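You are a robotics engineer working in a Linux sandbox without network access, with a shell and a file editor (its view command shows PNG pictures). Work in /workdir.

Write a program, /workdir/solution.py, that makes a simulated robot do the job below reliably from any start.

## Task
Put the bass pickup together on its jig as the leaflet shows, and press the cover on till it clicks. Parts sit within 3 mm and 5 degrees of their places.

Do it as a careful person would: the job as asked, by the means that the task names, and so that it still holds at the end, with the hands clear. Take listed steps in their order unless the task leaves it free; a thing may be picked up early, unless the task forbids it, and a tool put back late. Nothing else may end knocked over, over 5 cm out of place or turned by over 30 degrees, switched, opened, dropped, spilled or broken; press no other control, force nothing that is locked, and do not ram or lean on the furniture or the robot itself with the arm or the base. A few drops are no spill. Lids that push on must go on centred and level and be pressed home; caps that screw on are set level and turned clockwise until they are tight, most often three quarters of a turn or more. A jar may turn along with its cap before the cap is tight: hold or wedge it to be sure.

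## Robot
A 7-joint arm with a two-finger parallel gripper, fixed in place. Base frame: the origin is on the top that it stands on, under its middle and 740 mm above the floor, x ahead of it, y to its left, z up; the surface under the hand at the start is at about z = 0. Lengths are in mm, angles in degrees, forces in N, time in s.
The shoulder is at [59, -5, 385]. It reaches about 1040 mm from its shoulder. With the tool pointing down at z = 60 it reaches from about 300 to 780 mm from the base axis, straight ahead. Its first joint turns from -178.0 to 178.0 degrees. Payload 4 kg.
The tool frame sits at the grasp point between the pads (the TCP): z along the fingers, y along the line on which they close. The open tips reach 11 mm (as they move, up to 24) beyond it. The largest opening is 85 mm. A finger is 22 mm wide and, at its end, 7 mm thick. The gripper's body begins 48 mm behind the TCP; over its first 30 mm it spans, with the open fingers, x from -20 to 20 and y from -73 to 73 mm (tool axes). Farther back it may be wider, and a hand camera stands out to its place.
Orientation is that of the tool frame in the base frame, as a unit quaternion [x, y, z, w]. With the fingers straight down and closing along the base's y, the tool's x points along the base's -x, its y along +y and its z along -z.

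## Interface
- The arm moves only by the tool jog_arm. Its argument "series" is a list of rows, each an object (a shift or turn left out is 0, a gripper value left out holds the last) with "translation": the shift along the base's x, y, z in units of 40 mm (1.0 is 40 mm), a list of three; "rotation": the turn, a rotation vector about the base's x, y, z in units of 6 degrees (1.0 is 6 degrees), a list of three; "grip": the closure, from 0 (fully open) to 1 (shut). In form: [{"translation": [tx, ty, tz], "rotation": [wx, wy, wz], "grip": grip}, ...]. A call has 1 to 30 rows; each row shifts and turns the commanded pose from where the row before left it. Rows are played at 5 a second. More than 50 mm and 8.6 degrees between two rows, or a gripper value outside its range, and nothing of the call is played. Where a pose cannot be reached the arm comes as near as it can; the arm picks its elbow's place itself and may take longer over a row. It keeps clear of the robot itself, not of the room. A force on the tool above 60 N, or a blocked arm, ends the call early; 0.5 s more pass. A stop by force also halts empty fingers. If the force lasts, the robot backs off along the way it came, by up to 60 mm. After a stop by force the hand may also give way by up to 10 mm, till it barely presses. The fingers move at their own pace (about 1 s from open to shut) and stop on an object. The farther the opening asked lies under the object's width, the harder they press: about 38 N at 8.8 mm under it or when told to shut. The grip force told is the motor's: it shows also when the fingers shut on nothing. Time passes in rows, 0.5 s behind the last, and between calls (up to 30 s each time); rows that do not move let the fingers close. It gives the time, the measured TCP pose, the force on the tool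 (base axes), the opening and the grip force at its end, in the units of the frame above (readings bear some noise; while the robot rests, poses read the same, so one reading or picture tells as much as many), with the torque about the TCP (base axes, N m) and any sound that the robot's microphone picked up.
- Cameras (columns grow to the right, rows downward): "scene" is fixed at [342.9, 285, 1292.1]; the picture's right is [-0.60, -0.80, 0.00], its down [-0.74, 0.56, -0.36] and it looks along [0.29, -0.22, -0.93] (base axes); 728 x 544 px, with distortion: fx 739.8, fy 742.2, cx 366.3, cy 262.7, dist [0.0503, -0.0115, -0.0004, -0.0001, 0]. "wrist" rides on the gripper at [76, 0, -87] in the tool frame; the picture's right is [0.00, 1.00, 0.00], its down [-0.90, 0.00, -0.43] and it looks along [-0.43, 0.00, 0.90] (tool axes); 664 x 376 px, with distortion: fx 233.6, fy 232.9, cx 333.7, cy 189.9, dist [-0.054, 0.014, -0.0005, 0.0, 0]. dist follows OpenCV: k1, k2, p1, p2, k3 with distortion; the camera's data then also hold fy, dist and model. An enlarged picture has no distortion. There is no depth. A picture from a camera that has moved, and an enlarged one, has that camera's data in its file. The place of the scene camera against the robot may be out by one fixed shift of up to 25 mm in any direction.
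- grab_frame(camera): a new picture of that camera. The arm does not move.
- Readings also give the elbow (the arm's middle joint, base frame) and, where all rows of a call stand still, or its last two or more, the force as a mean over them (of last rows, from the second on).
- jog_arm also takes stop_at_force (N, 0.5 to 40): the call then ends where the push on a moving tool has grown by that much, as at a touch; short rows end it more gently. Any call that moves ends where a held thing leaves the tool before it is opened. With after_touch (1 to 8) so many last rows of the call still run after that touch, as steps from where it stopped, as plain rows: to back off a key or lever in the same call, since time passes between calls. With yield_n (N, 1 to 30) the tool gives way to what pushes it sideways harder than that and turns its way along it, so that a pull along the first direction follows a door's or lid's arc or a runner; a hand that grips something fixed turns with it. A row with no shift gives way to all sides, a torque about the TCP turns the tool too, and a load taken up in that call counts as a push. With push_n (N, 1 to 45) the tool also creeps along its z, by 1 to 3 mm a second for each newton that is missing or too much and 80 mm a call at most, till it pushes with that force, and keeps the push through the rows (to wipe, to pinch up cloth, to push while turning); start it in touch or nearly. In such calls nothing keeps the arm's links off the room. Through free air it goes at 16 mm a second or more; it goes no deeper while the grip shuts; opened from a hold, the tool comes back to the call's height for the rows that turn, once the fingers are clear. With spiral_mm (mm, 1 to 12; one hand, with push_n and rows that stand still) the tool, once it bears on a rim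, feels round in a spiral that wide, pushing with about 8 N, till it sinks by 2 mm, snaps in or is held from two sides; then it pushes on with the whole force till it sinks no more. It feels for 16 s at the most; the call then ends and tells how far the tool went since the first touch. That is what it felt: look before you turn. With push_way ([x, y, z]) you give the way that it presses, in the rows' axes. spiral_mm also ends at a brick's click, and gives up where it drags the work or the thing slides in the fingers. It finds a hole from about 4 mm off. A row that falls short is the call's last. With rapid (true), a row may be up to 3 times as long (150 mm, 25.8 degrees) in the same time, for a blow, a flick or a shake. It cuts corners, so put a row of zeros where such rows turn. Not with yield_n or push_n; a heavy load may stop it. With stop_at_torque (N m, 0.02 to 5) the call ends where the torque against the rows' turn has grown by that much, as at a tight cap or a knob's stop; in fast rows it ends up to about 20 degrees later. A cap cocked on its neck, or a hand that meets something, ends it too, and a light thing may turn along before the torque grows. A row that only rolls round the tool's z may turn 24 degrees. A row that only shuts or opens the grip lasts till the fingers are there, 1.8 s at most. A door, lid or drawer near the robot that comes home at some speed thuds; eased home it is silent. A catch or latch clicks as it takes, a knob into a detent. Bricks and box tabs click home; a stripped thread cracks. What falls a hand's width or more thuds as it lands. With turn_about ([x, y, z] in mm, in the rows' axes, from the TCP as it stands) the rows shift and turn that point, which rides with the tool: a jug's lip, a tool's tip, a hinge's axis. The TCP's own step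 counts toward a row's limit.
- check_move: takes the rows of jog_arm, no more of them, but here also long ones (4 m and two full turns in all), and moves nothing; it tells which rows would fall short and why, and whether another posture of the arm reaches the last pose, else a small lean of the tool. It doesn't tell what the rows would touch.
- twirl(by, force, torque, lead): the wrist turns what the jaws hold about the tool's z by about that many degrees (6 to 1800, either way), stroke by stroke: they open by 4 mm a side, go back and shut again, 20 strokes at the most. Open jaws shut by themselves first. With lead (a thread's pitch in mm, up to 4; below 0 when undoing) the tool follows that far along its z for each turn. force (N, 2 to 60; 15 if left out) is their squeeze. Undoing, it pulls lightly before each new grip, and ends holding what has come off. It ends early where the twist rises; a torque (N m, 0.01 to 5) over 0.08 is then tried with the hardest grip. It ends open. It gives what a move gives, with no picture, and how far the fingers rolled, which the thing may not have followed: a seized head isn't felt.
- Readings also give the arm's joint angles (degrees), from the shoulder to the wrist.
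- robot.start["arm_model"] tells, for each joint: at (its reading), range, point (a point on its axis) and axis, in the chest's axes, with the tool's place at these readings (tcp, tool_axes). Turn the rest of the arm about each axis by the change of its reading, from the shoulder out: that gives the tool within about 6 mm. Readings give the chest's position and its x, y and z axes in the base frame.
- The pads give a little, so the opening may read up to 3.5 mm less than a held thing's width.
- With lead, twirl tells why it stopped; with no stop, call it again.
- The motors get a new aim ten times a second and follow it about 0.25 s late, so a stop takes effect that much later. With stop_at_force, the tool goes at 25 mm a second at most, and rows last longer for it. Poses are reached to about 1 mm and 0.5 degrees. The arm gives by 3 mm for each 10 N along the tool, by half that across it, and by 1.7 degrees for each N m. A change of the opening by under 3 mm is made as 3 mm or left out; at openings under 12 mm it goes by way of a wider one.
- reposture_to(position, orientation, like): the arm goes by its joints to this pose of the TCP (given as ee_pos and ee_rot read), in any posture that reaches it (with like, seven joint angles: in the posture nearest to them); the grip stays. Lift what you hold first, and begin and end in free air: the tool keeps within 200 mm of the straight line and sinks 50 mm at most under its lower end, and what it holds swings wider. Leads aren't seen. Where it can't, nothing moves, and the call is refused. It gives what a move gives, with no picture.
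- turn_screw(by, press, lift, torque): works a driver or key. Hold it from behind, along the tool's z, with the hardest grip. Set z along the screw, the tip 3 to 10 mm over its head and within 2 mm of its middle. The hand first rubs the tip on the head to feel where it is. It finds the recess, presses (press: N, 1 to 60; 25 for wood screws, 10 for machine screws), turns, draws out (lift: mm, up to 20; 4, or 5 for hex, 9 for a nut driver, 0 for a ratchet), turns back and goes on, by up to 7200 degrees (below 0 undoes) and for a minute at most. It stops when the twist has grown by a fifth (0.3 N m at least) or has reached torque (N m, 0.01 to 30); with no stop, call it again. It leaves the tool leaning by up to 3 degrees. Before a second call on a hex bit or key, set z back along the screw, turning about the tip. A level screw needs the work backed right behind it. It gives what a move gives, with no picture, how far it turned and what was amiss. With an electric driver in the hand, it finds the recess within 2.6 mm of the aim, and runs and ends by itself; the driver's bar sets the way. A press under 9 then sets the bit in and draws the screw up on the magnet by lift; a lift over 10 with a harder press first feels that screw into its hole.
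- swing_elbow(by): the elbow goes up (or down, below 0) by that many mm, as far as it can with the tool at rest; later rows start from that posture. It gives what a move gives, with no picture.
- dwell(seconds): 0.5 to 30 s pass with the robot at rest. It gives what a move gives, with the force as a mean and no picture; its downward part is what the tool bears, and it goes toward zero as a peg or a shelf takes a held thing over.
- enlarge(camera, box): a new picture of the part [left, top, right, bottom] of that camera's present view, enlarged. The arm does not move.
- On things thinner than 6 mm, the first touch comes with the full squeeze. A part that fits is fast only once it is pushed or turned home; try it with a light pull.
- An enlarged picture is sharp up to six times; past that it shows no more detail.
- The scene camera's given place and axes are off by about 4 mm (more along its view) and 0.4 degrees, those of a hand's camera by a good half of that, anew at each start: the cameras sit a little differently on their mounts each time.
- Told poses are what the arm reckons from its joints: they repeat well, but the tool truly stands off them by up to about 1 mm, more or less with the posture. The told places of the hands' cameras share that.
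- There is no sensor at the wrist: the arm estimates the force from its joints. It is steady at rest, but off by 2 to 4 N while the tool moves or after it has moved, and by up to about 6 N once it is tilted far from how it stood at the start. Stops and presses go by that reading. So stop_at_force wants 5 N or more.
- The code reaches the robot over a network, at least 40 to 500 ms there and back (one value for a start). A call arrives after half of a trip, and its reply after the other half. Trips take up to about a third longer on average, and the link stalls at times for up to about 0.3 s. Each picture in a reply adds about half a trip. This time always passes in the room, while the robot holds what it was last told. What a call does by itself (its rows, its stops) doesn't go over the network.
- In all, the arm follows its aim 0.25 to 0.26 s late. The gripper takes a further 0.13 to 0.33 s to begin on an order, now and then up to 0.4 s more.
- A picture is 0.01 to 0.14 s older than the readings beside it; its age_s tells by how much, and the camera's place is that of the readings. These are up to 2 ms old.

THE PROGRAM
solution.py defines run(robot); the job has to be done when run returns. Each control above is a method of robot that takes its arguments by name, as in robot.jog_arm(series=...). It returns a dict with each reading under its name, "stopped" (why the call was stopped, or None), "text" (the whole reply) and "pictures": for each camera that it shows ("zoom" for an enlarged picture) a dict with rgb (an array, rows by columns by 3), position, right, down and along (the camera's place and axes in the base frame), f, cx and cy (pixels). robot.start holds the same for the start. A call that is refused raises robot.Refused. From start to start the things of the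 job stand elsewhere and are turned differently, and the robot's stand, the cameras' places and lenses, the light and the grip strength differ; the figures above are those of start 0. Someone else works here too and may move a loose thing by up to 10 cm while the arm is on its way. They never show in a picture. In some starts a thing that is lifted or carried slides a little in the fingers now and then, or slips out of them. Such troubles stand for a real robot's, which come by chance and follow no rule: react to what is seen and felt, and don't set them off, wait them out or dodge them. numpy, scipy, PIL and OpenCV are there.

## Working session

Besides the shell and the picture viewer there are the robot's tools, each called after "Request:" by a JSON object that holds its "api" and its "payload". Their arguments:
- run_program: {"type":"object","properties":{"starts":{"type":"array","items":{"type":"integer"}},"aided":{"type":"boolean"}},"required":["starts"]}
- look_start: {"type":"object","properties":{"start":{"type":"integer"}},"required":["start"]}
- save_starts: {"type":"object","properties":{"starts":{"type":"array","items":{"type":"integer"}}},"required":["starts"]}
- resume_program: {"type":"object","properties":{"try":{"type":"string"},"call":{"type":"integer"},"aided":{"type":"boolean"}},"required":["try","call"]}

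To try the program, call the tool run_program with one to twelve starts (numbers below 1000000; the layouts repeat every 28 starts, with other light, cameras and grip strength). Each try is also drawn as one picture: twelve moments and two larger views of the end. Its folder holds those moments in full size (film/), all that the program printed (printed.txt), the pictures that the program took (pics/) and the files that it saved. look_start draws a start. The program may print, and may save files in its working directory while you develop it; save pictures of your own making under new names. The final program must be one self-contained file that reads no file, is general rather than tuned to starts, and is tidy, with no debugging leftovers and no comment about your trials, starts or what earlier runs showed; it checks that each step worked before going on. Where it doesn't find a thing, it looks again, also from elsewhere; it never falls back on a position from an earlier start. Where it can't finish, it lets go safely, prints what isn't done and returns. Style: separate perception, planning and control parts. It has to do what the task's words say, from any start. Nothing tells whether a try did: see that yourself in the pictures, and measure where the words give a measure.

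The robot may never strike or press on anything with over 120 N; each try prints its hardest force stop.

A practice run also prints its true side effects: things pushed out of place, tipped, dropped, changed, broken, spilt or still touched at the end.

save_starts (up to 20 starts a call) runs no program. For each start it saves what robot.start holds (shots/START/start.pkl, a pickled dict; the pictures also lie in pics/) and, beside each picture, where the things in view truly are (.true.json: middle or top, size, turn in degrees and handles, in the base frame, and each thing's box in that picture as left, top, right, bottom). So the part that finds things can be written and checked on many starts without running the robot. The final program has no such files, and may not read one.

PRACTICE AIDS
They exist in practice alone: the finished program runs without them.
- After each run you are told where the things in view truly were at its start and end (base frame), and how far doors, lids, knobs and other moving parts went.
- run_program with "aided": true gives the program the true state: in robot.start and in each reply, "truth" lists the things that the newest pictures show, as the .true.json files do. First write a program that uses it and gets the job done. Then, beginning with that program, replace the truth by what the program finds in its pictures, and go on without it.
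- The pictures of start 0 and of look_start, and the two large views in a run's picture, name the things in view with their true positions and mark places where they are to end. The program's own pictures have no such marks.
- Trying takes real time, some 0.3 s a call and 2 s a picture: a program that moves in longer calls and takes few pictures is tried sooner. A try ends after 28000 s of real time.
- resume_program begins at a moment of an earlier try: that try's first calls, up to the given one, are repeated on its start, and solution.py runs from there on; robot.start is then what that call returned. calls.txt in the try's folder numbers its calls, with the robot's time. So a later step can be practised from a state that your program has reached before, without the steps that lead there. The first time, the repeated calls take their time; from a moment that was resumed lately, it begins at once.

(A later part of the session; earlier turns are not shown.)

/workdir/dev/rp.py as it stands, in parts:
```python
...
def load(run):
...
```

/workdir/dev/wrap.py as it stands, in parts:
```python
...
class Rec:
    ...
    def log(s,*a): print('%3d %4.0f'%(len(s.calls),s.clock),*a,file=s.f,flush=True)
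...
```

View /workdir/runs/038_start61/film.png

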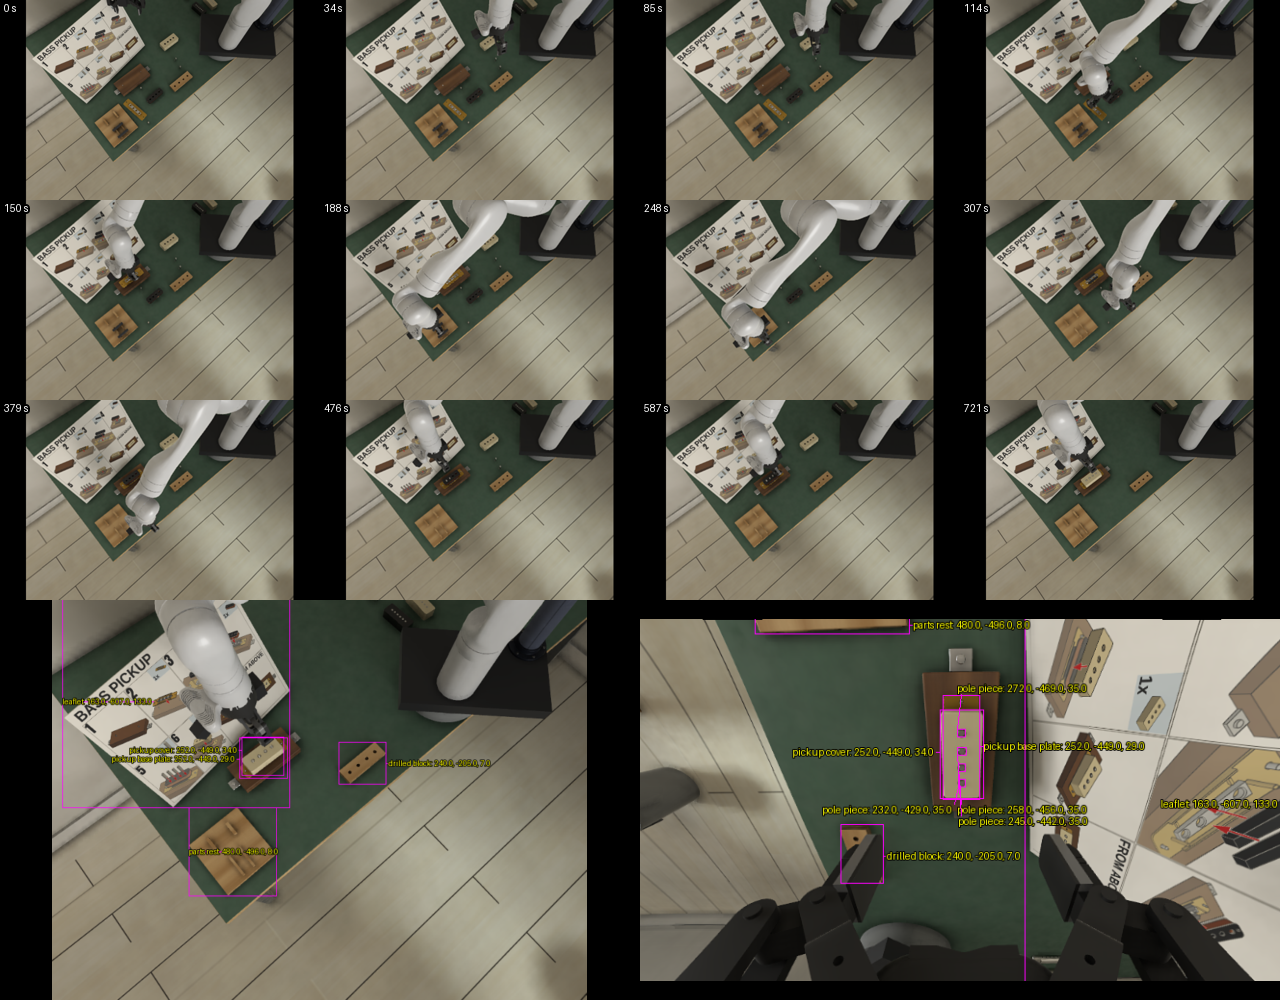

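```bash
cd /workdir; cp dev/sol_wrap.py solution.py; cat solution.py; tail -45 runs/038_start61/calls.txt | tr '\n' ';'
```

```text
import sys; sys.path.insert(0,'/workdir/dev')
import wrap
def run(robot): wrap.main(robot, limit=9)
352 642.3 s check_move;353 649.1 s jog_arm;354 650.3 s jog_arm;355 650.6 s enlarge;356 653.4 s jog_arm;357 653.6 s enlarge;358 655.6 s jog_arm;359 656.5 s jog_arm;360 657.9 s jog_arm;361 659.1 s jog_arm;362 660.3 s jog_arm;363 661.5 s jog_arm;364 662.7 s jog_arm;365 663.9 s jog_arm;366 666.5 s jog_arm;367 668.6 s jog_arm;368 669.6 s jog_arm;369 670.8 s jog_arm;370 677.6 s jog_arm;371 681.0 s jog_arm;372 681.3 s enlarge;373 681.7 s enlarge;374 683.5 s jog_arm;375 684.7 s jog_arm;376 685.9 s jog_arm;377 687.2 s jog_arm;378 688.4 s jog_arm;379 689.6 s jog_arm;380 692.7 s jog_arm;381 696.5 s jog_arm;382 698.3 s jog_arm;383 699.3 s jog_arm;384 701.1 s jog_arm;385 702.7 s jog_arm;386 703.7 s jog_arm;387 706.1 s jog_arm;388 706.4 s enlarge;389 709.7 s jog_arm;390 710.0 s enlarge;391 712.7 s jog_arm;392 713.0 s enlarge;393 716.0 s jog_arm;394 717.0 s jog_arm;395 718.2 s jog_arm;396 720.8 s jog_arm;
```

Request:
{"api": "run_program", "payload": {"starts": [61,59], "aided": true}}

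```text
start 61: the program ran to its end; ended at 712 s after 392 calls; force stops 0; side effects: none; picture: runs/039_start61/film.png
truly, at the start (base frame, mm): pickup base plate middle [400.0, -419.0, 9.0], turned 54.0 degrees; ferrite bar middle [491.0, -486.0, 18.0], turned 136.0 degrees; ferrite bar middle [519.0, -457.0, 18.0], turned 136.0 degrees; pole piece middle [295.0, -399.0, 13.0], turned 143.0 degrees; pole piece middle [168.0, -214.0, 13.0], turned -28.0 degrees; pole piece middle [461.0, -347.0, 13.0], turned 126.0 degrees; pole piece middle [124.0, -239.0, 13.0], turned 160.0 degrees; wound coil middle [326.0, -330.0, 7.0], turned -43.0 degrees; pickup cover middle [25.0, -280.0, 12.0], turned -46.0 degrees; leaflet middle [163.0, -607.0, 133.0], turned 144.0 degrees; drilled block middle [240.0, -205.0, 7.0], turned 135.0 degrees
truly, at the end (base frame, mm): pickup base plate middle [251.0, -449.0, 29.0], turned 135.0 degrees; pole piece middle [258.0, -455.0, 35.0], turned -155.0 degrees; pole piece middle [231.0, -429.0, 35.0], turned -11.0 degrees; pole piece middle [271.0, -469.0, 35.0], turned 124.0 degrees; pole piece middle [244.0, -442.0, 35.0], turned -169.0 degrees; wound coil middle [251.0, -449.0, 37.0], turned -45.0 degrees; pickup cover middle [251.0, -449.0, 34.0], turned -45.0 degrees; leaflet middle [163.0, -607.0, 133.0], turned 144.0 degrees; parts rest middle [480.0, -496.0, 8.0], turned 136.0 degrees; drilled block middle [240.0, -205.0, 7.0], turned 135.0 degrees

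start 59: the program ran to its end; ended at 820 s after 418 calls; force stops 0; side effects: none; picture: runs/039_start59/film.png
truly, at the start (base frame, mm): pickup base plate middle [606.0, 88.0, 13.0], turned -33.0 degrees; ferrite bar middle [723.0, 44.0, 18.0], turned 163.0 degrees; ferrite bar middle [735.0, 82.0, 18.0], turned 163.0 degrees; pole piece middle [563.0, -28.0, 13.0], turned -55.0 degrees; pole piece middle [327.0, 51.0, 13.0], turned -37.0 degrees; pole piece middle [449.0, 4.0, 13.0], turned -109.0 degrees; pole piece middle [592.0, -156.0, 13.0], turned 165.0 degrees; wound coil middle [559.0, 70.0, 7.0], turned -28.0 degrees; pickup cover middle [388.0, -156.0, 12.0], turned 52.0 degrees; leaflet middle [559.0, -335.0, 133.0], turned -177.0 degrees; parts rest middle [719.0, 29.0, 8.0], turned 163.0 degrees; drilled block middle [415.0, 75.0, 7.0], turned 180.0 degrees
truly, at the end (base frame, mm): pickup base plate middle [595.0, -90.0, 29.0], turned 0.0 degrees; pole piece middle [624.0, -91.0, 35.0], turned 9.0 degrees; pole piece middle [586.0, -91.0, 35.0], turned -59.0 degrees; pole piece middle [567.0, -90.0, 35.0], turned -101.0 degrees; pole piece middle [605.0, -91.0, 35.0], turned -127.0 degrees; wound coil middle [595.0, -91.0, 37.0], turned 0.0 degrees; pickup cover middle [595.0, -90.0, 34.0], turned 0.0 degrees; parts rest middle [719.0, 29.0, 8.0], turned 163.0 degrees; leaflet middle [559.0, -335.0, 133.0], turned -177.0 degrees; drilled block middle [415.0, 75.0, 7.0], turned 180.0 degrees
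base plate on the jig: the fingers did not close well on the base plate
```

```bash
cd /workdir; python3 - <<'E'
import pickle,numpy as np,glob
for d in sorted(glob.glob('runs/03[679]_*')):
    st,calls=pickle.load(open(d+'/rec.pkl','rb'))
    L=[]
    for i,(n,k,r) in enumerate(calls):
        if isinstance(r,dict) and n=='jog_arm':
            f=np.linalg.norm(r['wrist_force'])
            if f>22: L.append('%d:%.0f%s'%(i+1,f,'P' if 'push_n' in k else 'S' if 'stop_at_force' in k else 'G' if len(k['series'])==1 else ''))
    print(d,' '.join(L))
E
sed -n 1,30p runs/039_start59/log.txt | cut -c1-250; diff <(cut -d' ' -f1,4 runs/038_start61/calls.txt) <(cut -d' ' -f1,4 runs/039_start61/calls.txt) | head
```

```text
runs/036_start31 397:33P
runs/036_start32 171:23 402:32P
runs/036_start35 589:32P
runs/036_start36 422:32P
runs/036_start38 
runs/036_start39 342:32P
runs/037_start37 368:33P
runs/037_start38 356:34P
runs/037_start40 411:30P
runs/039_start59 403:33P
runs/039_start61 377:32P
  5   16 calibrate match 0.98 [-0.4  -0.52  2.34] r[-0.2  0.1 -0.1]
 11   27 find_leaflet 2 views [ 557. -308.  134.] y-176.9 m0.91 s0.94 | [([559.0, -335.0, 133.0], -177.0)]
 27   97 survey mat 180 jig(595,-89,0 t0 m0.97) leaf(553,-240,1 t62 m0.91) part(719,30,0 t0 m0.85) dril(415,75,0 t0 m0.91) base(606,88,3 t5 m0.88) coil(559,69,0 t0 m0.73) cove(387,-156,1 t0 m0.99) ferr(735,81,13 t0 m0.97) ferr(723,42,14 t2 m0.86) pol
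 33  112 ===== base plate on the jig
 34  112 choose base plate grip 0 end -180 cost 3.9 open 17 polar [538.  10.  28. -44.   4.   4.]
 40  126 look_again base plate [606.8  88.3   5. ] y147 t3.6 m0.84 | e[ 0.6  0.4 -5. ] y-0 t4 [0.0, 26.0] mv 1.5
 52  145 feel 1.3 off [-0.3  0. ] F [1.4, 0.8, 2.5]
 53  148 EVENT jog_arm stopped in row 1: the held thing left the tool; th | [591.1, 98.6, 33.1] 
 54  149 shut gap 0.0 force 32.2
 56  152 PRINT base plate on the jig: the fingers did not close well on the base plate
 70  175 search [607.  89.   8.] -> base plate [608.7  89.3   5.1] y146 t3.8 m0.83 | e[ 0.5 -0.6 -4.9] y0 t4 [0.0, 26.0]
 73  175 choose base plate grip 0 end -180 cost 2.1 open 17 polar [561.   9.  32. -42.  -1.   4.]
 79  194 look_again base plate [609.   89.9   5.4] y146 t4.0 m0.84 | e[ 0.8  0.  -4.6] y0 t4 [0.0, 26.0] mv 0.8
 85  204 feel -0.0 off [0.3 0. ] F [0.2, -0.9, 0.2]
 87  207 shut gap 12.7 force 39.8
 91  215 look_at_hold m0.89 d[-0.1 -0.   0. ] r[ 0.  0. -0.] | exy [ 0.1 -0.2] foot 38.7 vs [37.0, 55.0] t1
 95  222 lower 0.6 at [-0.01 -0.37  0.59] r[-0.1 -0.1  0.2]
106  242 inspect m0.89 [ 0.31 -0.2   0.05] r[-0.  -0.   0.2]
106  242 check True pla[20, 37]
106  242 ===== ferrite bar 1
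107  242 choose ferrite bar grip 0 end -180 cost 0.6 open 22 polar [662.   4.  42. -20.  -2.  -2.]
113  255 look_again ferrite bar [723.5  43.6  15.2] y163 t0.0 m0.96 | e[ 0.5 -0.4  1.2] y0 t0 [14.0, 22.0] mv 0.8
119  266 feel 0.2 off [0.9 0.1] F [0.5, -1.1, 0.8]
121  269 shut gap 9.9 force 39.9
125  275 look_at_hold m0.73 d[ 0.3 -0.   0. ] r[ 0.  0. -0.] | exy [0.3 0.6] foot 36.5 vs [35.0, 43.0] t1
135  291 lower 2.7 at [-2.12 -1.37  3.66] r[-0.2  0.1 -0.2]
136  293 wipe want [ 0.   4.8 -0. ] went [ 0.2  2.5 -1.2] F [0.8, -5.1, 2.0]
137  295 lower 1.3 at [-1.94  1.02  2.24] r[-0.5  0.3 -0.2]
139  298 wipe want [ 5.2 -0.  -0. ] went [ 2.5  0.  -0.7] F [-6.7, -2.6, 11.0]
150  317 inspect m0.91 [ 0.5  -0.21  0.17] r[ 0.  -0.  -0.1]
21,23c21,23
< 21 jog_arm
< 22 enlarge
< 23 jog_arm
---
> 21 enlarge
> 22 jog_arm
> 23 enlarge
28,33c28,33
< 28 jog_arm
```

```bash
cd /workdir; python3 - <<'E'
import pickle,numpy as np,difflib
def rd(d):
    L=[l.split() for l in open(d+'/calls.txt')]; t=[0]+[float(l[1]) for l in L]
    return [(int(l[0]),l[3],t[i+1]-t[i]) for i,l in enumerate(L)]
A,B=rd('runs/038_start61'),rd('runs/039_start61')
st,calls=pickle.load(open('runs/039_start61/rec.pkl','rb'))
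def kind(i):
    n,k,r=calls[i-1]
    return 'P' if 'push_n' in k else 'S%d'%k['stop_at_force'] if 'stop_at_force' in k else 'G' if len(k.get('series',[]))==1 else ''
sm=difflib.SequenceMatcher(None,[a[1] for a in A],[b[1] for b in B],autojunk=False)
for op,a0,a1,b0,b1 in sm.get_opcodes():
    if op=='equal':
        for a,b in zip(A[a0:a1],B[b0:b1]):
            if abs(a[2]-b[2])>0.35 and a[1]=='jog_arm': print(a[0],b[0],kind(b[0]),'%.1f %.1f'%(a[2],b[2]),end=' | ')
    else: print('\n',op,A[a0:a1],B[b0:b1])
E
grep -E "=====|feel|lower|wipe|shut|press" runs/039_start61/log.txt | cut -c1-120 | head -60
```

```text
20 20  23.5 25.3 | 
 delete [(21, 'jog_arm', 2.4000000000000057)] []
23 22  5.2 5.7 | 
 delete [(25, 'jog_arm', 5.700000000000003)] []

 delete [(27, 'jog_arm', 7.200000000000003)] []
28 25  1.0 7.4 | 
 delete [(57, 'jog_arm', 1.4000000000000057), (58, 'jog_arm', 1.1999999999999886), (59, 'jog_arm', 1.1999999999999886)] []
76 70  5.0 5.4 | 91 85  5.2 5.8 | 
 insert [] [(114, 'check_move', 0.6999999999999886), (115, 'jog_arm', 2.8000000000000114), (116, 'enlarge', 0.29999999999998295), (117, 'jog_arm', 3.5999999999999943), (118, 'enlarge', 0.30000000000001137), (119, 'jog_arm', 2.6999999999999886), (120, 'enlarge', 0.30000000000001137)]
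129 130  6.2 5.6 | 
 insert [] [(133, 'jog_arm', 1.599999999999966), (134, 'jog_arm', 1.1999999999999886), (135, 'jog_arm', 1.2000000000000455)]
137 141 S8 1.8 1.2 | 197 201 S8 1.2 2.2 | 198 202 G 1.2 1.6 | 200 204  2.2 1.2 | 201 205  1.6 5.4 | 
 insert [] [(206, 'enlarge', 0.19999999999998863), (207, 'enlarge', 0.5)]
202 208 S15 0.9 1.7 | 204 210 S15 5.4 1.2 | 
 replace [(205, 'enlarge', 0.30000000000001137), (206, 'enlarge', 0.39999999999997726)] [(211, 'jog_arm', 1.3000000000000114), (212, 'jog_arm', 1.099999999999966), (213, 'jog_arm', 1.2000000000000455)]
207 214 S15 1.7 1.3 | 211 218 G 1.4 1.8 | 250 257 S15 2.5 1.3 | 251 258 S15 1.7 1.2 | 253 260 S8 1.8 2.3 | 256 263  2.5 1.8 | 
 insert [] [(264, 'jog_arm', 2.0), (265, 'jog_arm', 1.0), (266, 'jog_arm', 2.599999999999966)]

 delete [(281, 'jog_arm', 1.7999999999999545), (282, 'jog_arm', 1.2000000000000455), (283, 'jog_arm', 1.1999999999999318)] []
321 328 S8 1.3 2.5 | 324 331  2.5 1.8 | 325 332 G 1.4 2.0 | 327 334  1.8 2.6 | 
 delete [(328, 'jog_arm', 1.8999999999999773), (329, 'jog_arm', 1.0), (330, 'jog_arm', 2.6000000000000227)] []
353 357  6.8 4.9 | 
 delete [(354, 'jog_arm', 1.1999999999999318)] []
356 359  2.8 3.2 | 
 delete [(358, 'jog_arm', 2.0), (359, 'jog_arm', 0.8999999999999773), (360, 'jog_arm', 1.3999999999999773), (361, 'jog_arm', 1.2000000000000455)] []
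362 361 G 1.2 1.9 | 366 365 S15 2.6 1.2 | 367 366 S8 2.1 2.5 | 368 367 G 1.0 2.2 | 370 369  6.8 1.2 | 371 370  3.4 5.8 | 377 376 S8 1.3 3.2 | 378 377 P 1.2 3.8 | 379 378 G 1.2 2.3 | 380 379 G 3.1 1.0 | 381 380  3.8 1.8 | 384 383  1.8 2.4 | 
 delete [(385, 'jog_arm', 1.6000000000000227), (386, 'jog_arm', 1.0), (387, 'jog_arm', 2.3999999999999773)] []
 32  100 ===== base plate on the jig
 46  125 feel -0.2 off [0.1 0.3] F [1.3, -0.2, 1.4]
 48  127 shut gap 12.7 force 32.7
 57  144 lower 0.3 at [0.37 0.24 0.32] r[-0.1 -0.   0.2]
 68  162 ===== ferrite bar 1
 81  186 feel 0.0 off [-0.1  0.5] F [0.7, 0.5, 1.6]
 83  188 shut gap 9.9 force 32.4
 91  202 lower 2.0 at [ 2.7  -1.04  2.97] r[-0.3  0.  -0.2]
 92  204 wipe want [-3.4 -3.4 -0. ] went [-1.1 -1.4 -1.1] F [4.0, 3.1, 4.5]
 93  205 lower 0.4 at [2.51 0.52 1.39] r[-0.5 -0.5  0.1]
 95  208 wipe want [ 3.7 -3.7  0. ] went [ 1.9 -1.9  0.1] F [1.2, 7.3, 6.5]
106  225 ===== ferrite bar 2
126  259 feel 0.7 off [ 0.1 -0.1] F [0.2, 0.3, 2.5]
128  262 shut gap 9.9 force 33.1
139  278 lower 2.2 at [2.46 1.56 2.49] r[ 0.4  0.1 -0.3]
140  281 wipe want [3.4 3.4 0. ] went [ 2.9  1.4 -1.2] F [-1.8, -2.7, 3.7]
141  282 lower 0.8 at [ 1.36 -1.34  1.07] r[ 0.5 -0.3 -0.4]
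143  285 wipe want [ 3.7 -3.7  0. ] went [ 1.3 -1.6 -0.2] F [-4.6, 4.6, 12.8]
154  302 ===== coil on its posts
167  324 feel -0.6 off [ 0.3 -0.2] F [0.5, -0.8, 0.7]
169  327 shut gap 31.9 force 32.7
177  338 lower 0.1 at [-0.55 -0.03  0.07] r[ 0.3  0.  -0.3]
188  356 ===== pole piece 1
201  380 feel 0.0 off [0.  0.3] F [1.3, 0.5, 1.7]
203  383 shut gap 8.1 force 32.8
217  404 lower -0.0 at [-0.44  0.03  7.38] r[ 0.2 -0.  -0. ]
228  421 ===== pole piece 2
244  450 feel -0.0 off [ 0.  -0.3] F [1.0, 0.6, 1.1]
246  452 shut gap 8.1 force 32.8
260  474 lower -0.2 at [-0.28  0.1   7.24] r[ 0.2 -0.  -0.2]
271  492 ===== pole piece 3
284  518 feel -0.3 off [-0.3  0.4] F [0.6, 0.0, 1.2]
286  521 shut gap 8.1 force 32.3
294  535 lower 0.2 at [0.12 0.25 8.18] r[ 0.3 -0.1 -0.3]
305  552 ===== pole piece 4
318  579 feel 0.1 off [-0.6  0.3] F [1.6, 0.0, 1.0]
320  582 shut gap 8.1 force 33.1
328  596 lower 0.3 at [0.2  0.4  8.07] r[ 0.2 -0.2 -0.1]
339  612 ===== cover pressed on
366  665 feel 0.3 off [ 0.3 -0.7] F [1.1, 0.2, 1.8]
368  668 shut gap 43.1 force 32.4
376  684 lower 1.6 at [-0.21  0.67  1.63] r[ 0.1 -0.  -0.1]
377  687 press True z 53.8 F [-2.0, 7.9, 31.3]
```

```bash
cd /workdir; cat > solution.py <<'E'
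def run(robot):
    s=robot.start
    print(s.get('clock'),s.get('ee_pos'),s.get('wrist_force'),s.get('finger_gap'),s.get('stopped'))
E
```

```text
(no output)
```

Request:
{"api": "resume_program", "payload": {"try": "038_start61", "call": 380}}

```text
start 61: the program ran to its end; ended at 693 s after 0 calls; force stops 1, the hardest at 60 N; side effects: pk cover is still touched; picture: runs/040_start61/film.png
truly, at the start (base frame, mm): pickup base plate middle [400.0, -419.0, 9.0], turned 54.0 degrees; ferrite bar middle [491.0, -486.0, 18.0], turned 136.0 degrees; ferrite bar middle [519.0, -457.0, 18.0], turned 136.0 degrees; pole piece middle [295.0, -399.0, 13.0], turned 143.0 degrees; pole piece middle [168.0, -214.0, 13.0], turned -28.0 degrees; pole piece middle [461.0, -347.0, 13.0], turned 126.0 degrees; pole piece middle [124.0, -239.0, 13.0], turned 160.0 degrees; wound coil middle [326.0, -330.0, 7.0], turned -43.0 degrees; pickup cover middle [25.0, -280.0, 12.0], turned -46.0 degrees; leaflet middle [163.0, -607.0, 133.0], turned 144.0 degrees; drilled block middle [240.0, -205.0, 7.0], turned 135.0 degrees
truly, at the end (base frame, mm): pickup base plate middle [252.0, -449.0, 29.0], turned 135.0 degrees; pole piece middle [259.0, -456.0, 35.0], turned -157.0 degrees; pole piece middle [232.0, -429.0, 35.0], turned -11.0 degrees; pole piece middle [272.0, -469.0, 35.0], turned 124.0 degrees; pole piece middle [245.0, -442.0, 35.0], turned -169.0 degrees; wound coil middle [252.0, -449.0, 37.0], turned -45.0 degrees; pickup cover middle [252.0, -450.0, 36.0], turned -45.0 degrees; leaflet middle [163.0, -607.0, 133.0], turned 144.0 degrees; parts rest middle [480.0, -496.0, 8.0], turned 136.0 degrees; drilled block middle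 [240.0, -205.0, 7.0], turned 135.0 degrees
692.7 [252.9, -450.7, 54.9] [0.7, 0.4, 3.7] 42.8 stopped in row 12: the force on the tool changed by as much as was asked; the commanded pose now lies on the row's line, as far along as the tool got
```

```bash
cd /workdir; python3 - <<'E'
def rd(d):
    L=[l.split() for l in open(d+'/calls.txt')]; t=[0]+[float(l[1]) for l in L]
    return [(int(l[0]),l[3],t[i+1]-t[i]) for i,l in enumerate(L)]
A=rd('runs/038_start61')
run=[]
for a in A:
    if a[1]=='jog_arm': run.append(a)
    else:
        if len(run)>4: print(run[0][0],' '.join('%.1f'%r[2] for r in run))
        run=[]
E
```

```text
44 2.4 1.0 1.8 1.2 1.2 1.8 1.6 0.9 1.2 6.9 2.6
57 1.4 1.2 1.2 1.2 1.3 1.1 1.8 1.8 1.0 1.8 2.1 1.0 2.6
82 2.3 1.0 1.8 1.2 1.2 1.8 1.6 1.0 1.2 5.2
94 1.5 1.2 1.2 1.7 2.2 1.2 1.1 2.0 1.8 1.1 1.7 2.0 1.0 2.6
120 2.4 1.0 1.8 1.2 1.2 1.8 1.6 1.0 1.2 6.2
132 1.5 1.2 1.2 1.6 2.1 1.8 1.2 2.0 1.8 1.0 1.8 2.0 1.0 2.4
158 2.0 1.0 1.5 1.2 1.2 2.1 1.6 1.0 1.2 4.2
170 1.5 1.2 1.2 1.8 1.8 1.0 1.8 1.8 1.0 2.6
192 2.9 1.0 1.5 1.2 1.2 1.2 1.2 1.2 2.2 1.6 0.9 1.2 5.4
207 1.7 1.2 1.2 2.2 1.4 1.0 1.8 2.0 1.0 2.6
229 3.1 1.0 1.5 1.2 1.2 1.3 1.2 1.2 2.2 1.8 1.0 1.1 6.3
244 1.7 1.2 1.3 1.3 1.2 1.1 2.5 1.7 1.0 1.8 2.0 1.0 2.5
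269 3.1 1.0 1.6 1.2 1.1 2.2 1.6 1.0 1.2 5.6
281 1.8 1.2 1.2 1.3 1.2 1.2 2.4 1.8 1.0 1.8 2.0 1.0 2.6
306 3.1 1.0 1.5 1.2 1.2 2.2 1.6 1.0 1.2 5.4
318 1.7 1.2 1.1 1.3 1.2 1.2 2.5 1.4 1.0 1.8 1.9 1.0 2.6
358 2.0 0.9 1.4 1.2 1.2 1.2 1.2 1.2 2.6 2.1 1.0 1.2 6.8 3.4
374 1.8 1.2 1.2 1.3 1.2 1.2 3.1 3.8 1.8 1.0 1.8 1.6 1.0 2.4
```

Request:
{"api": "resume_program", "payload": {"try": "038_start61", "call": 137}}

```text
start 61: the program ran to its end; ended at 278 s after 0 calls; force stops 1, the hardest at 60 N; side effects: pk plate is still touched; pk magnet1 is still touched; picture: runs/041_start61/film.png
truly, at the start (base frame, mm): pickup base plate middle [400.0, -419.0, 9.0], turned 54.0 degrees; ferrite bar middle [491.0, -486.0, 18.0], turned 136.0 degrees; ferrite bar middle [519.0, -457.0, 18.0], turned 136.0 degrees; pole piece middle [295.0, -399.0, 13.0], turned 143.0 degrees; pole piece middle [168.0, -214.0, 13.0], turned -28.0 degrees; pole piece middle [461.0, -347.0, 13.0], turned 126.0 degrees; pole piece middle [124.0, -239.0, 13.0], turned 160.0 degrees; wound coil middle [326.0, -330.0, 7.0], turned -43.0 degrees; pickup cover middle [25.0, -280.0, 12.0], turned -46.0 degrees; leaflet middle [163.0, -607.0, 133.0], turned 144.0 degrees; drilled block middle [240.0, -205.0, 7.0], turned 135.0 degrees
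truly, at the end (base frame, mm): pickup base plate middle [251.0, -449.0, 29.0], turned 135.0 degrees; ferrite bar middle [259.0, -440.0, 26.0], turned 134.0 degrees; ferrite bar middle [243.0, -456.0, 27.0], turned 135.0 degrees; pole piece middle [295.0, -399.0, 13.0], turned 143.0 degrees; pole piece middle [168.0, -214.0, 13.0], turned -28.0 degrees; pole piece middle [461.0, -347.0, 13.0], turned 126.0 degrees; pole piece middle [124.0, -239.0, 13.0], turned 160.0 degrees; wound coil middle [326.0, -330.0, 7.0], turned -43.0 degrees; pickup cover middle [25.0, -280.0, 12.0], turned -46.0 degrees; leaflet middle [163.0, -607.0, 133.0], turned 144.0 degrees; parts rest middle [480.0, -496.0, 8.0], turned 136.0 degrees; drilled block middle [240.0, -205.0, 7.0], turned 135.0 degrees
277.4 [239.5, -452.8, 50.5] [0.0, -0.9, 1.3] 9.9 stopped in row 3: the force on the tool passed its limit at 60 N (the readings are from after the stop); the commanded pose is now the measured one
```

```bash
cd /workdir; python3 - <<'E'
import pickle,numpy as np,glob
n=0
for d in sorted(glob.glob('runs/*/rec.pkl')):
    try: st,calls=pickle.load(open(d,'rb'))
    except Exception as e: continue
    for i,(nm,k,r) in enumerate(calls):
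        if isinstance(r,dict) and 'passed its limit' in (r.get('stopped') or ''): print(d,i+1,nm,r['ee_pos'],r['stopped'][:80],k.get('stop_at_force'))
E
grep -h "wipe" runs/03[6-9]*/log.txt | cut -c1-110 | awk 'NR%2==1' | head -30
cat > solution.py <<'E'
import numpy as np
def run(robot):
    s=robot.start
    print(s['text'][:900])
    for i in range(6):
        r=robot.jog_arm(series=[{'translation':[0,0,-0.5/40],'grip':1.0},{'grip':1.0}])
        print(r['ee_pos'],r['wrist_force'],r['wrist_torque'],r['finger_gap'],r['stopped'])
        if np.linalg.norm(r['wrist_force'])>25: break
E
```

```text
runs/018_start2/rec.pkl 232 jog_arm [632.6, -152.3, 52.2] stopped in row 2: the force on the tool passed its limit at 60 N (the readings a None
runs/018_start6/rec.pkl 306 jog_arm [628.3, -101.5, 52.3] stopped in row 2: the force on the tool passed its limit at 68 N (the readings a None
runs/018_start6/rec.pkl 553 jog_arm [638.1, -102.2, 53.7] stopped in row 2: the force on the tool passed its limit at 63 N (the readings a None
125  256 wipe want [ 0.   3.8 -0. ] went [ 0.6  1.9 -1.7] F [-1.2, -1.1, 2.6]
163  318 wipe want [-0.  -3.8  0. ] went [ 0.4 -2.4 -1.1] F [-0.7, 2.6, 5.8]
130  248 wipe want [-2.7  2.7  0. ] went [-1.   1.2 -1.3] F [1.0, -3.1, 1.8]
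168  303 wipe want [ 2.7 -2.7  0. ] went [ 1.7 -1.3 -1.2] F [-2.5, -0.4, 6.8]
 98  196 wipe want [-2.7 -2.7 -0. ] went [-1.2 -1.7 -2.1] F [2.2, 1.2, 8.1]
175  308 wipe want [-2.7 -2.7 -0. ] went [-0.7 -1.1 -2. ] F [1.4, 1.7, 1.2]
213  364 wipe want [2.7 2.7 0. ] went [ 0.6  0.2 -0.1] F [-4.1, -2.5, 9.6]
 89  175 wipe want [0.  3.8 0. ] went [0.4 0.3 0. ] F [-1.9, -1.4, 7.9]
112  200 wipe want [-0.   3.8  0. ] went [ 1.   1.  -0.4] F [-1.0, -3.3, 9.3]
195  320 wipe want [-0.  -3.8  0. ] went [ 0.5 -3.  -1.5] F [0.5, 1.6, 2.8]
 92  174 wipe want [0.  3.8 0. ] went [ 0.3  0.4 -0.1] F [-0.1, -1.0, 10.1]
128  229 wipe want [-0.  -3.8  0. ] went [ 1.2 -2.  -0.3] F [0.7, 5.0, 7.1]
 97  168 wipe want [0.  4.8 0. ] went [ 0.7  1.7 -1. ] F [-1.2, -2.3, 6.8]
141  226 wipe want [-0.  -4.8  0. ] went [ 0.8 -2.5 -0.6] F [-0.7, 4.1, 5.4]
 96  167 wipe want [-3.4  3.4  0. ] went [-0.6  2.4 -1.1] F [0.8, -1.4, 5.8]
134  220 wipe want [ 3.4 -3.4  0. ] went [ 2.5 -1.1 -1. ] F [-3.4, 0.8, 8.6]
134  232 wipe want [0.  4.8 0. ] went [ 0.5  2.2 -0.9] F [-0.5, -4.5, 3.2]
172  287 wipe want [-0.  -4.8  0. ] went [ 0.5 -2.4 -1.4] F [0.6, 4.1, 3.8]
136  293 wipe want [ 0.   4.8 -0. ] went [ 0.2  2.5 -1.2] F [0.8, -5.1, 2.0]
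177  365 wipe want [-0.  -4.8  0. ] went [ 1.3 -2.6 -1.8] F [-0.2, 3.2, 9.0]
 92  204 wipe want [-3.4 -3.4 -0. ] went [-1.1 -1.4 -1.1] F [4.0, 3.1, 4.5]
140  281 wipe want [3.4 3.4 0. ] went [ 2.9  1.4 -1.2] F [-1.8, -2.7, 3.7]
```

Request:
{"api": "resume_program", "payload": {"try": "038_start61", "call": 136}}

```text
start 61: the program ran to its end; ended at 283 s after 6 calls; force stops 0; side effects: pk plate is still touched; pk magnet1 is still touched; picture: runs/042_start61/film.png
truly, at the start (base frame, mm): pickup base plate middle [400.0, -419.0, 9.0], turned 54.0 degrees; ferrite bar middle [491.0, -486.0, 18.0], turned 136.0 degrees; ferrite bar middle [519.0, -457.0, 18.0], turned 136.0 degrees; pole piece middle [295.0, -399.0, 13.0], turned 143.0 degrees; pole piece middle [168.0, -214.0, 13.0], turned -28.0 degrees; pole piece middle [461.0, -347.0, 13.0], turned 126.0 degrees; pole piece middle [124.0, -239.0, 13.0], turned 160.0 degrees; wound coil middle [326.0, -330.0, 7.0], turned -43.0 degrees; pickup cover middle [25.0, -280.0, 12.0], turned -46.0 degrees; leaflet middle [163.0, -607.0, 133.0], turned 144.0 degrees; drilled block middle [240.0, -205.0, 7.0], turned 135.0 degrees
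truly, at the end (base frame, mm): pickup base plate middle [252.0, -449.0, 29.0], turned 135.0 degrees; ferrite bar middle [260.0, -440.0, 26.0], turned 136.0 degrees; ferrite bar middle [243.0, -457.0, 27.0], turned 135.0 degrees; pole piece middle [295.0, -399.0, 13.0], turned 143.0 degrees; pole piece middle [168.0, -214.0, 13.0], turned -28.0 degrees; pole piece middle [461.0, -347.0, 13.0], turned 126.0 degrees; pole piece middle [124.0, -239.0, 13.0], turned 160.0 degrees; wound coil middle [326.0, -330.0, 7.0], turned -43.0 degrees; pickup cover middle [25.0, -280.0, 12.0], turned -46.0 degrees; leaflet middle [163.0, -607.0, 133.0], turned 144.0 degrees; parts rest middle [480.0, -496.0, 8.0], turned 136.0 degrees; drilled block middle [240.0, -205.0, 7.0], turned 135.0 degrees
clock: 275.6
ee_pos: [237.6, -454.0, 52.6]
ee_rot: [0.922, -0.388, 0.002, 0.01]
wrist_force: [-3.0, -0.3, 11.2]
wrist_torque: [0.09, 0.27, 0.2]
finger_gap: 9.9
finger_force: 32.7
joint angles: [-72.8, 53.2, -6.9, 99.0, 13.5, 27.8, 11.2]
elbow: [153.8, -323.1, 638.1]
joints allow a turn about the tool's z of: [250.0, -210.0]
chest position: [0.0, 0.1, 384.9]
chest axes: [[1.0, 0.0, 0.0001], [0.0, 1.0, -0.0002], [-0.0001, 0.0002, 1.0]]
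[238.1, -453.8, 52.6] [-2.2, -0.2, 11.3] [0.1, 0.25, 0.19] 9.9 None
[239.9, -453.0, 50.5] [-1.2, -1.0, 10.6] [0.36, 0.09, 0.13] 9.9 None
[239.9, -453.0, 50.5] [-0.9, -0.8, 10.4] [0.24, 0.12, 0.14] 9.9 None
[239.9, -453.1, 50.4] [-0.9, 0.0, 13.0] [0.3, 0.11, 0.12] 9.9 None
[239.9, -453.1, 50.4] [-0.8, 0.1, 12.9] [0.29, 0.14, 0.13] 9.9 None
[239.9, -453.1, 50.4] [-1.2, 0.6, 14.8] [0.34, 0.12, 0.12] 9.9 None
```

```bash
cd /workdir; python3 - <<'E'
import pickle,numpy as np,glob,re
np.set_printoptions(suppress=True,precision=1,linewidth=200)
for d,rng in (('039_start61',(90,97)),('039_start61',(138,145)),('039_start59',(134,141)),('036_start35',(88,93))):
    st,calls=pickle.load(open(f'runs/{d}/rec.pkl','rb'))
    for i in range(*rng):
        n,k,r=calls[i-1]; p0=np.array(calls[i-2][2]['ee_pos'])
        if n!='jog_arm': continue
        T=sum(np.array(x.get('translation',[0,0,0])) for x in k['series'])*40
        print(i,len(k['series']),'cmd',T,'went',np.array(r['ee_pos'])-p0,'F',r['wrist_force'],(r['stopped'] or '')[:20], [l for l in r['text'].split('\n') if 'command' in l and 'stopped' not in l])
    print()
print(calls[90][2]['text'][:700])
E
```

```text
90 2 cmd [-1.6 -0.5 -3.6] went [-2.1 -0.4 -3.8] F [3.3, 0.9, 1.6]  []
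91 4 cmd [ 0.   0.  -7.3] went [ 0.2 -0.2 -3.3] F [1.4, 0.3, 1.4] stopped in row 4: th []
92 7 cmd [-3.4 -3.4 -2.5] went [-1.1 -1.4 -1.1] F [4.0, 3.1, 4.5]  []
93 2 cmd [ 0.   0.  -2.9] went [ 0.2 -0.1 -0.5] F [3.9, 4.4, 9.8]  []
94 2 cmd [ 1.6 -1.5  2.3] went [ 1.4 -1.5  0.8] F [3.4, 4.8, 4.7]  []
95 6 cmd [ 3.7 -3.8  0.1] went [ 1.9 -1.9  0.1] F [1.2, 7.3, 6.5]  []
96 1 cmd [0 0 0] went [0.1 0.  0. ] F [1.2, 0.5, -0.5]  []

138 2 cmd [ 0.   0.1 -3.5] went [-0.2 -0.1 -3.2] F [0.4, 1.5, 1.4]  []
139 4 cmd [ 0.   0.  -8.5] went [ 0.2  0.2 -4.3] F [1.4, 0.2, 1.9] stopped in row 4: th []
140 7 cmd [ 3.4  3.4 -2.5] went [ 2.9  1.4 -1.2] F [-1.8, -2.7, 3.7]  []
141 2 cmd [ 0.  0. -3.] went [ 0.1 -0.2 -0.2] F [-1.6, -1.0, 9.2]  []
142 2 cmd [ 1.4 -1.4 -0.1] went [ 1.3 -1.2 -0.1] F [-1.9, 0.4, 7.9]  []
143 6 cmd [ 3.6 -3.5 -0.8] went [ 1.3 -1.6 -0.2] F [-4.6, 4.6, 12.8]  []
144 1 cmd [0 0 0] went [-0.2  0.1  0. ] F [-0.2, 1.0, 1.5]  []

134 2 cmd [-0.   0.  -3.6] went [ 0.1  0.  -3.9] F [1.8, -1.1, -0.1]  []
135 4 cmd [ 0.   0.  -7.5] went [ 0.4  0.  -2.8] F [0.5, -1.1, 1.7] stopped in row 4: th []
136 7 cmd [ 0.   4.8 -2.5] went [ 0.2  2.5 -1.2] F [0.8, -5.1, 2.0]  []
137 3 cmd [ 0.   0.  -3.5] went [ 0.1  0.  -0.2] F [-0.7, -4.7, 7.3]  []
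138 2 cmd [ 1.9 -0.  -0.1] went [ 2.3  0.3 -0.6] F [-1.9, -2.4, 8.0]  []
139 6 cmd [ 5.6  0.3 -1.3] went [ 2.5  0.  -0.7] F [-6.7, -2.6, 11.0]  []
140 1 cmd [0 0 0] went [-0.3  0.   0. ] F [0.1, -0.7, -0.5]  []

88 1 cmd [0 0 0] went [0.  0.  0.2] F [-1.3, -0.5, 0.6]  []
89 1 cmd [0 0 0] went [0. 0. 0.] F [-1.3, -0.5, 0.6]  []
90 2 cmd [ 0.  0. 10.] went [-0.2 -0.4  9.6] F [-1.3, -1.5, -0.7]  []
91 24 cmd [-250.9   25.6   11.2] went [-251.2   25.8   12.3] F [-0.9, -1.4, -0.6]  []

clock: 189.2
ee_pos: [325.4, -506.8, 63.6]
ee_rot: [0.922, -0.384, 0.045, 0.018]
wrist_force: [-0.9, -1.4, -0.6]
mean force: [-0.7, -1.84, -0.21]
wrist_torque: [0.36, -0.16, -0.01]
finger_gap: 10.1
finger_force: 33.2
joint angles: [-68.7, 56.8, -9.1, 85.4, 10.4, 33.4, 10.3]
elbow: [182.9, -329.0, 616.2]
joints allow a turn about the tool's z of: [240.0, -200.0]
chest position: [-0.1, 0.0, 384.8]
chest axes: [[1.0, 0.0, 0.0], [0.0, 1.0, 0.0], [0.0, 0.0, 1.0]]
```

```bash
cd /workdir; cp dev/sol_wrap.py solution.py; cat > dev/summ.sh <<'E'
#!/bin/bash
# summary of logged runs with a prefix
for d in /workdir/runs/$1*; do echo "## $(basename $d) $(grep -c 'check True' $d/log.txt) ok; end: $(grep 'check ' $d/log.txt | tail -1 | sed 's/.*check //' | tr -d ' ' | cut -c1-130)"; grep -E "PRINT|search|GONE|check False|park|REFUSED|EVENT|Error|survey" $d/log.txt | grep -v -E "heard: snap|held thing left" | awk '!(/survey/ && n++==0)' | cut -c1-${2:-170}; done
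E
chmod +x dev/summ.sh
```

```text
(no output)
```

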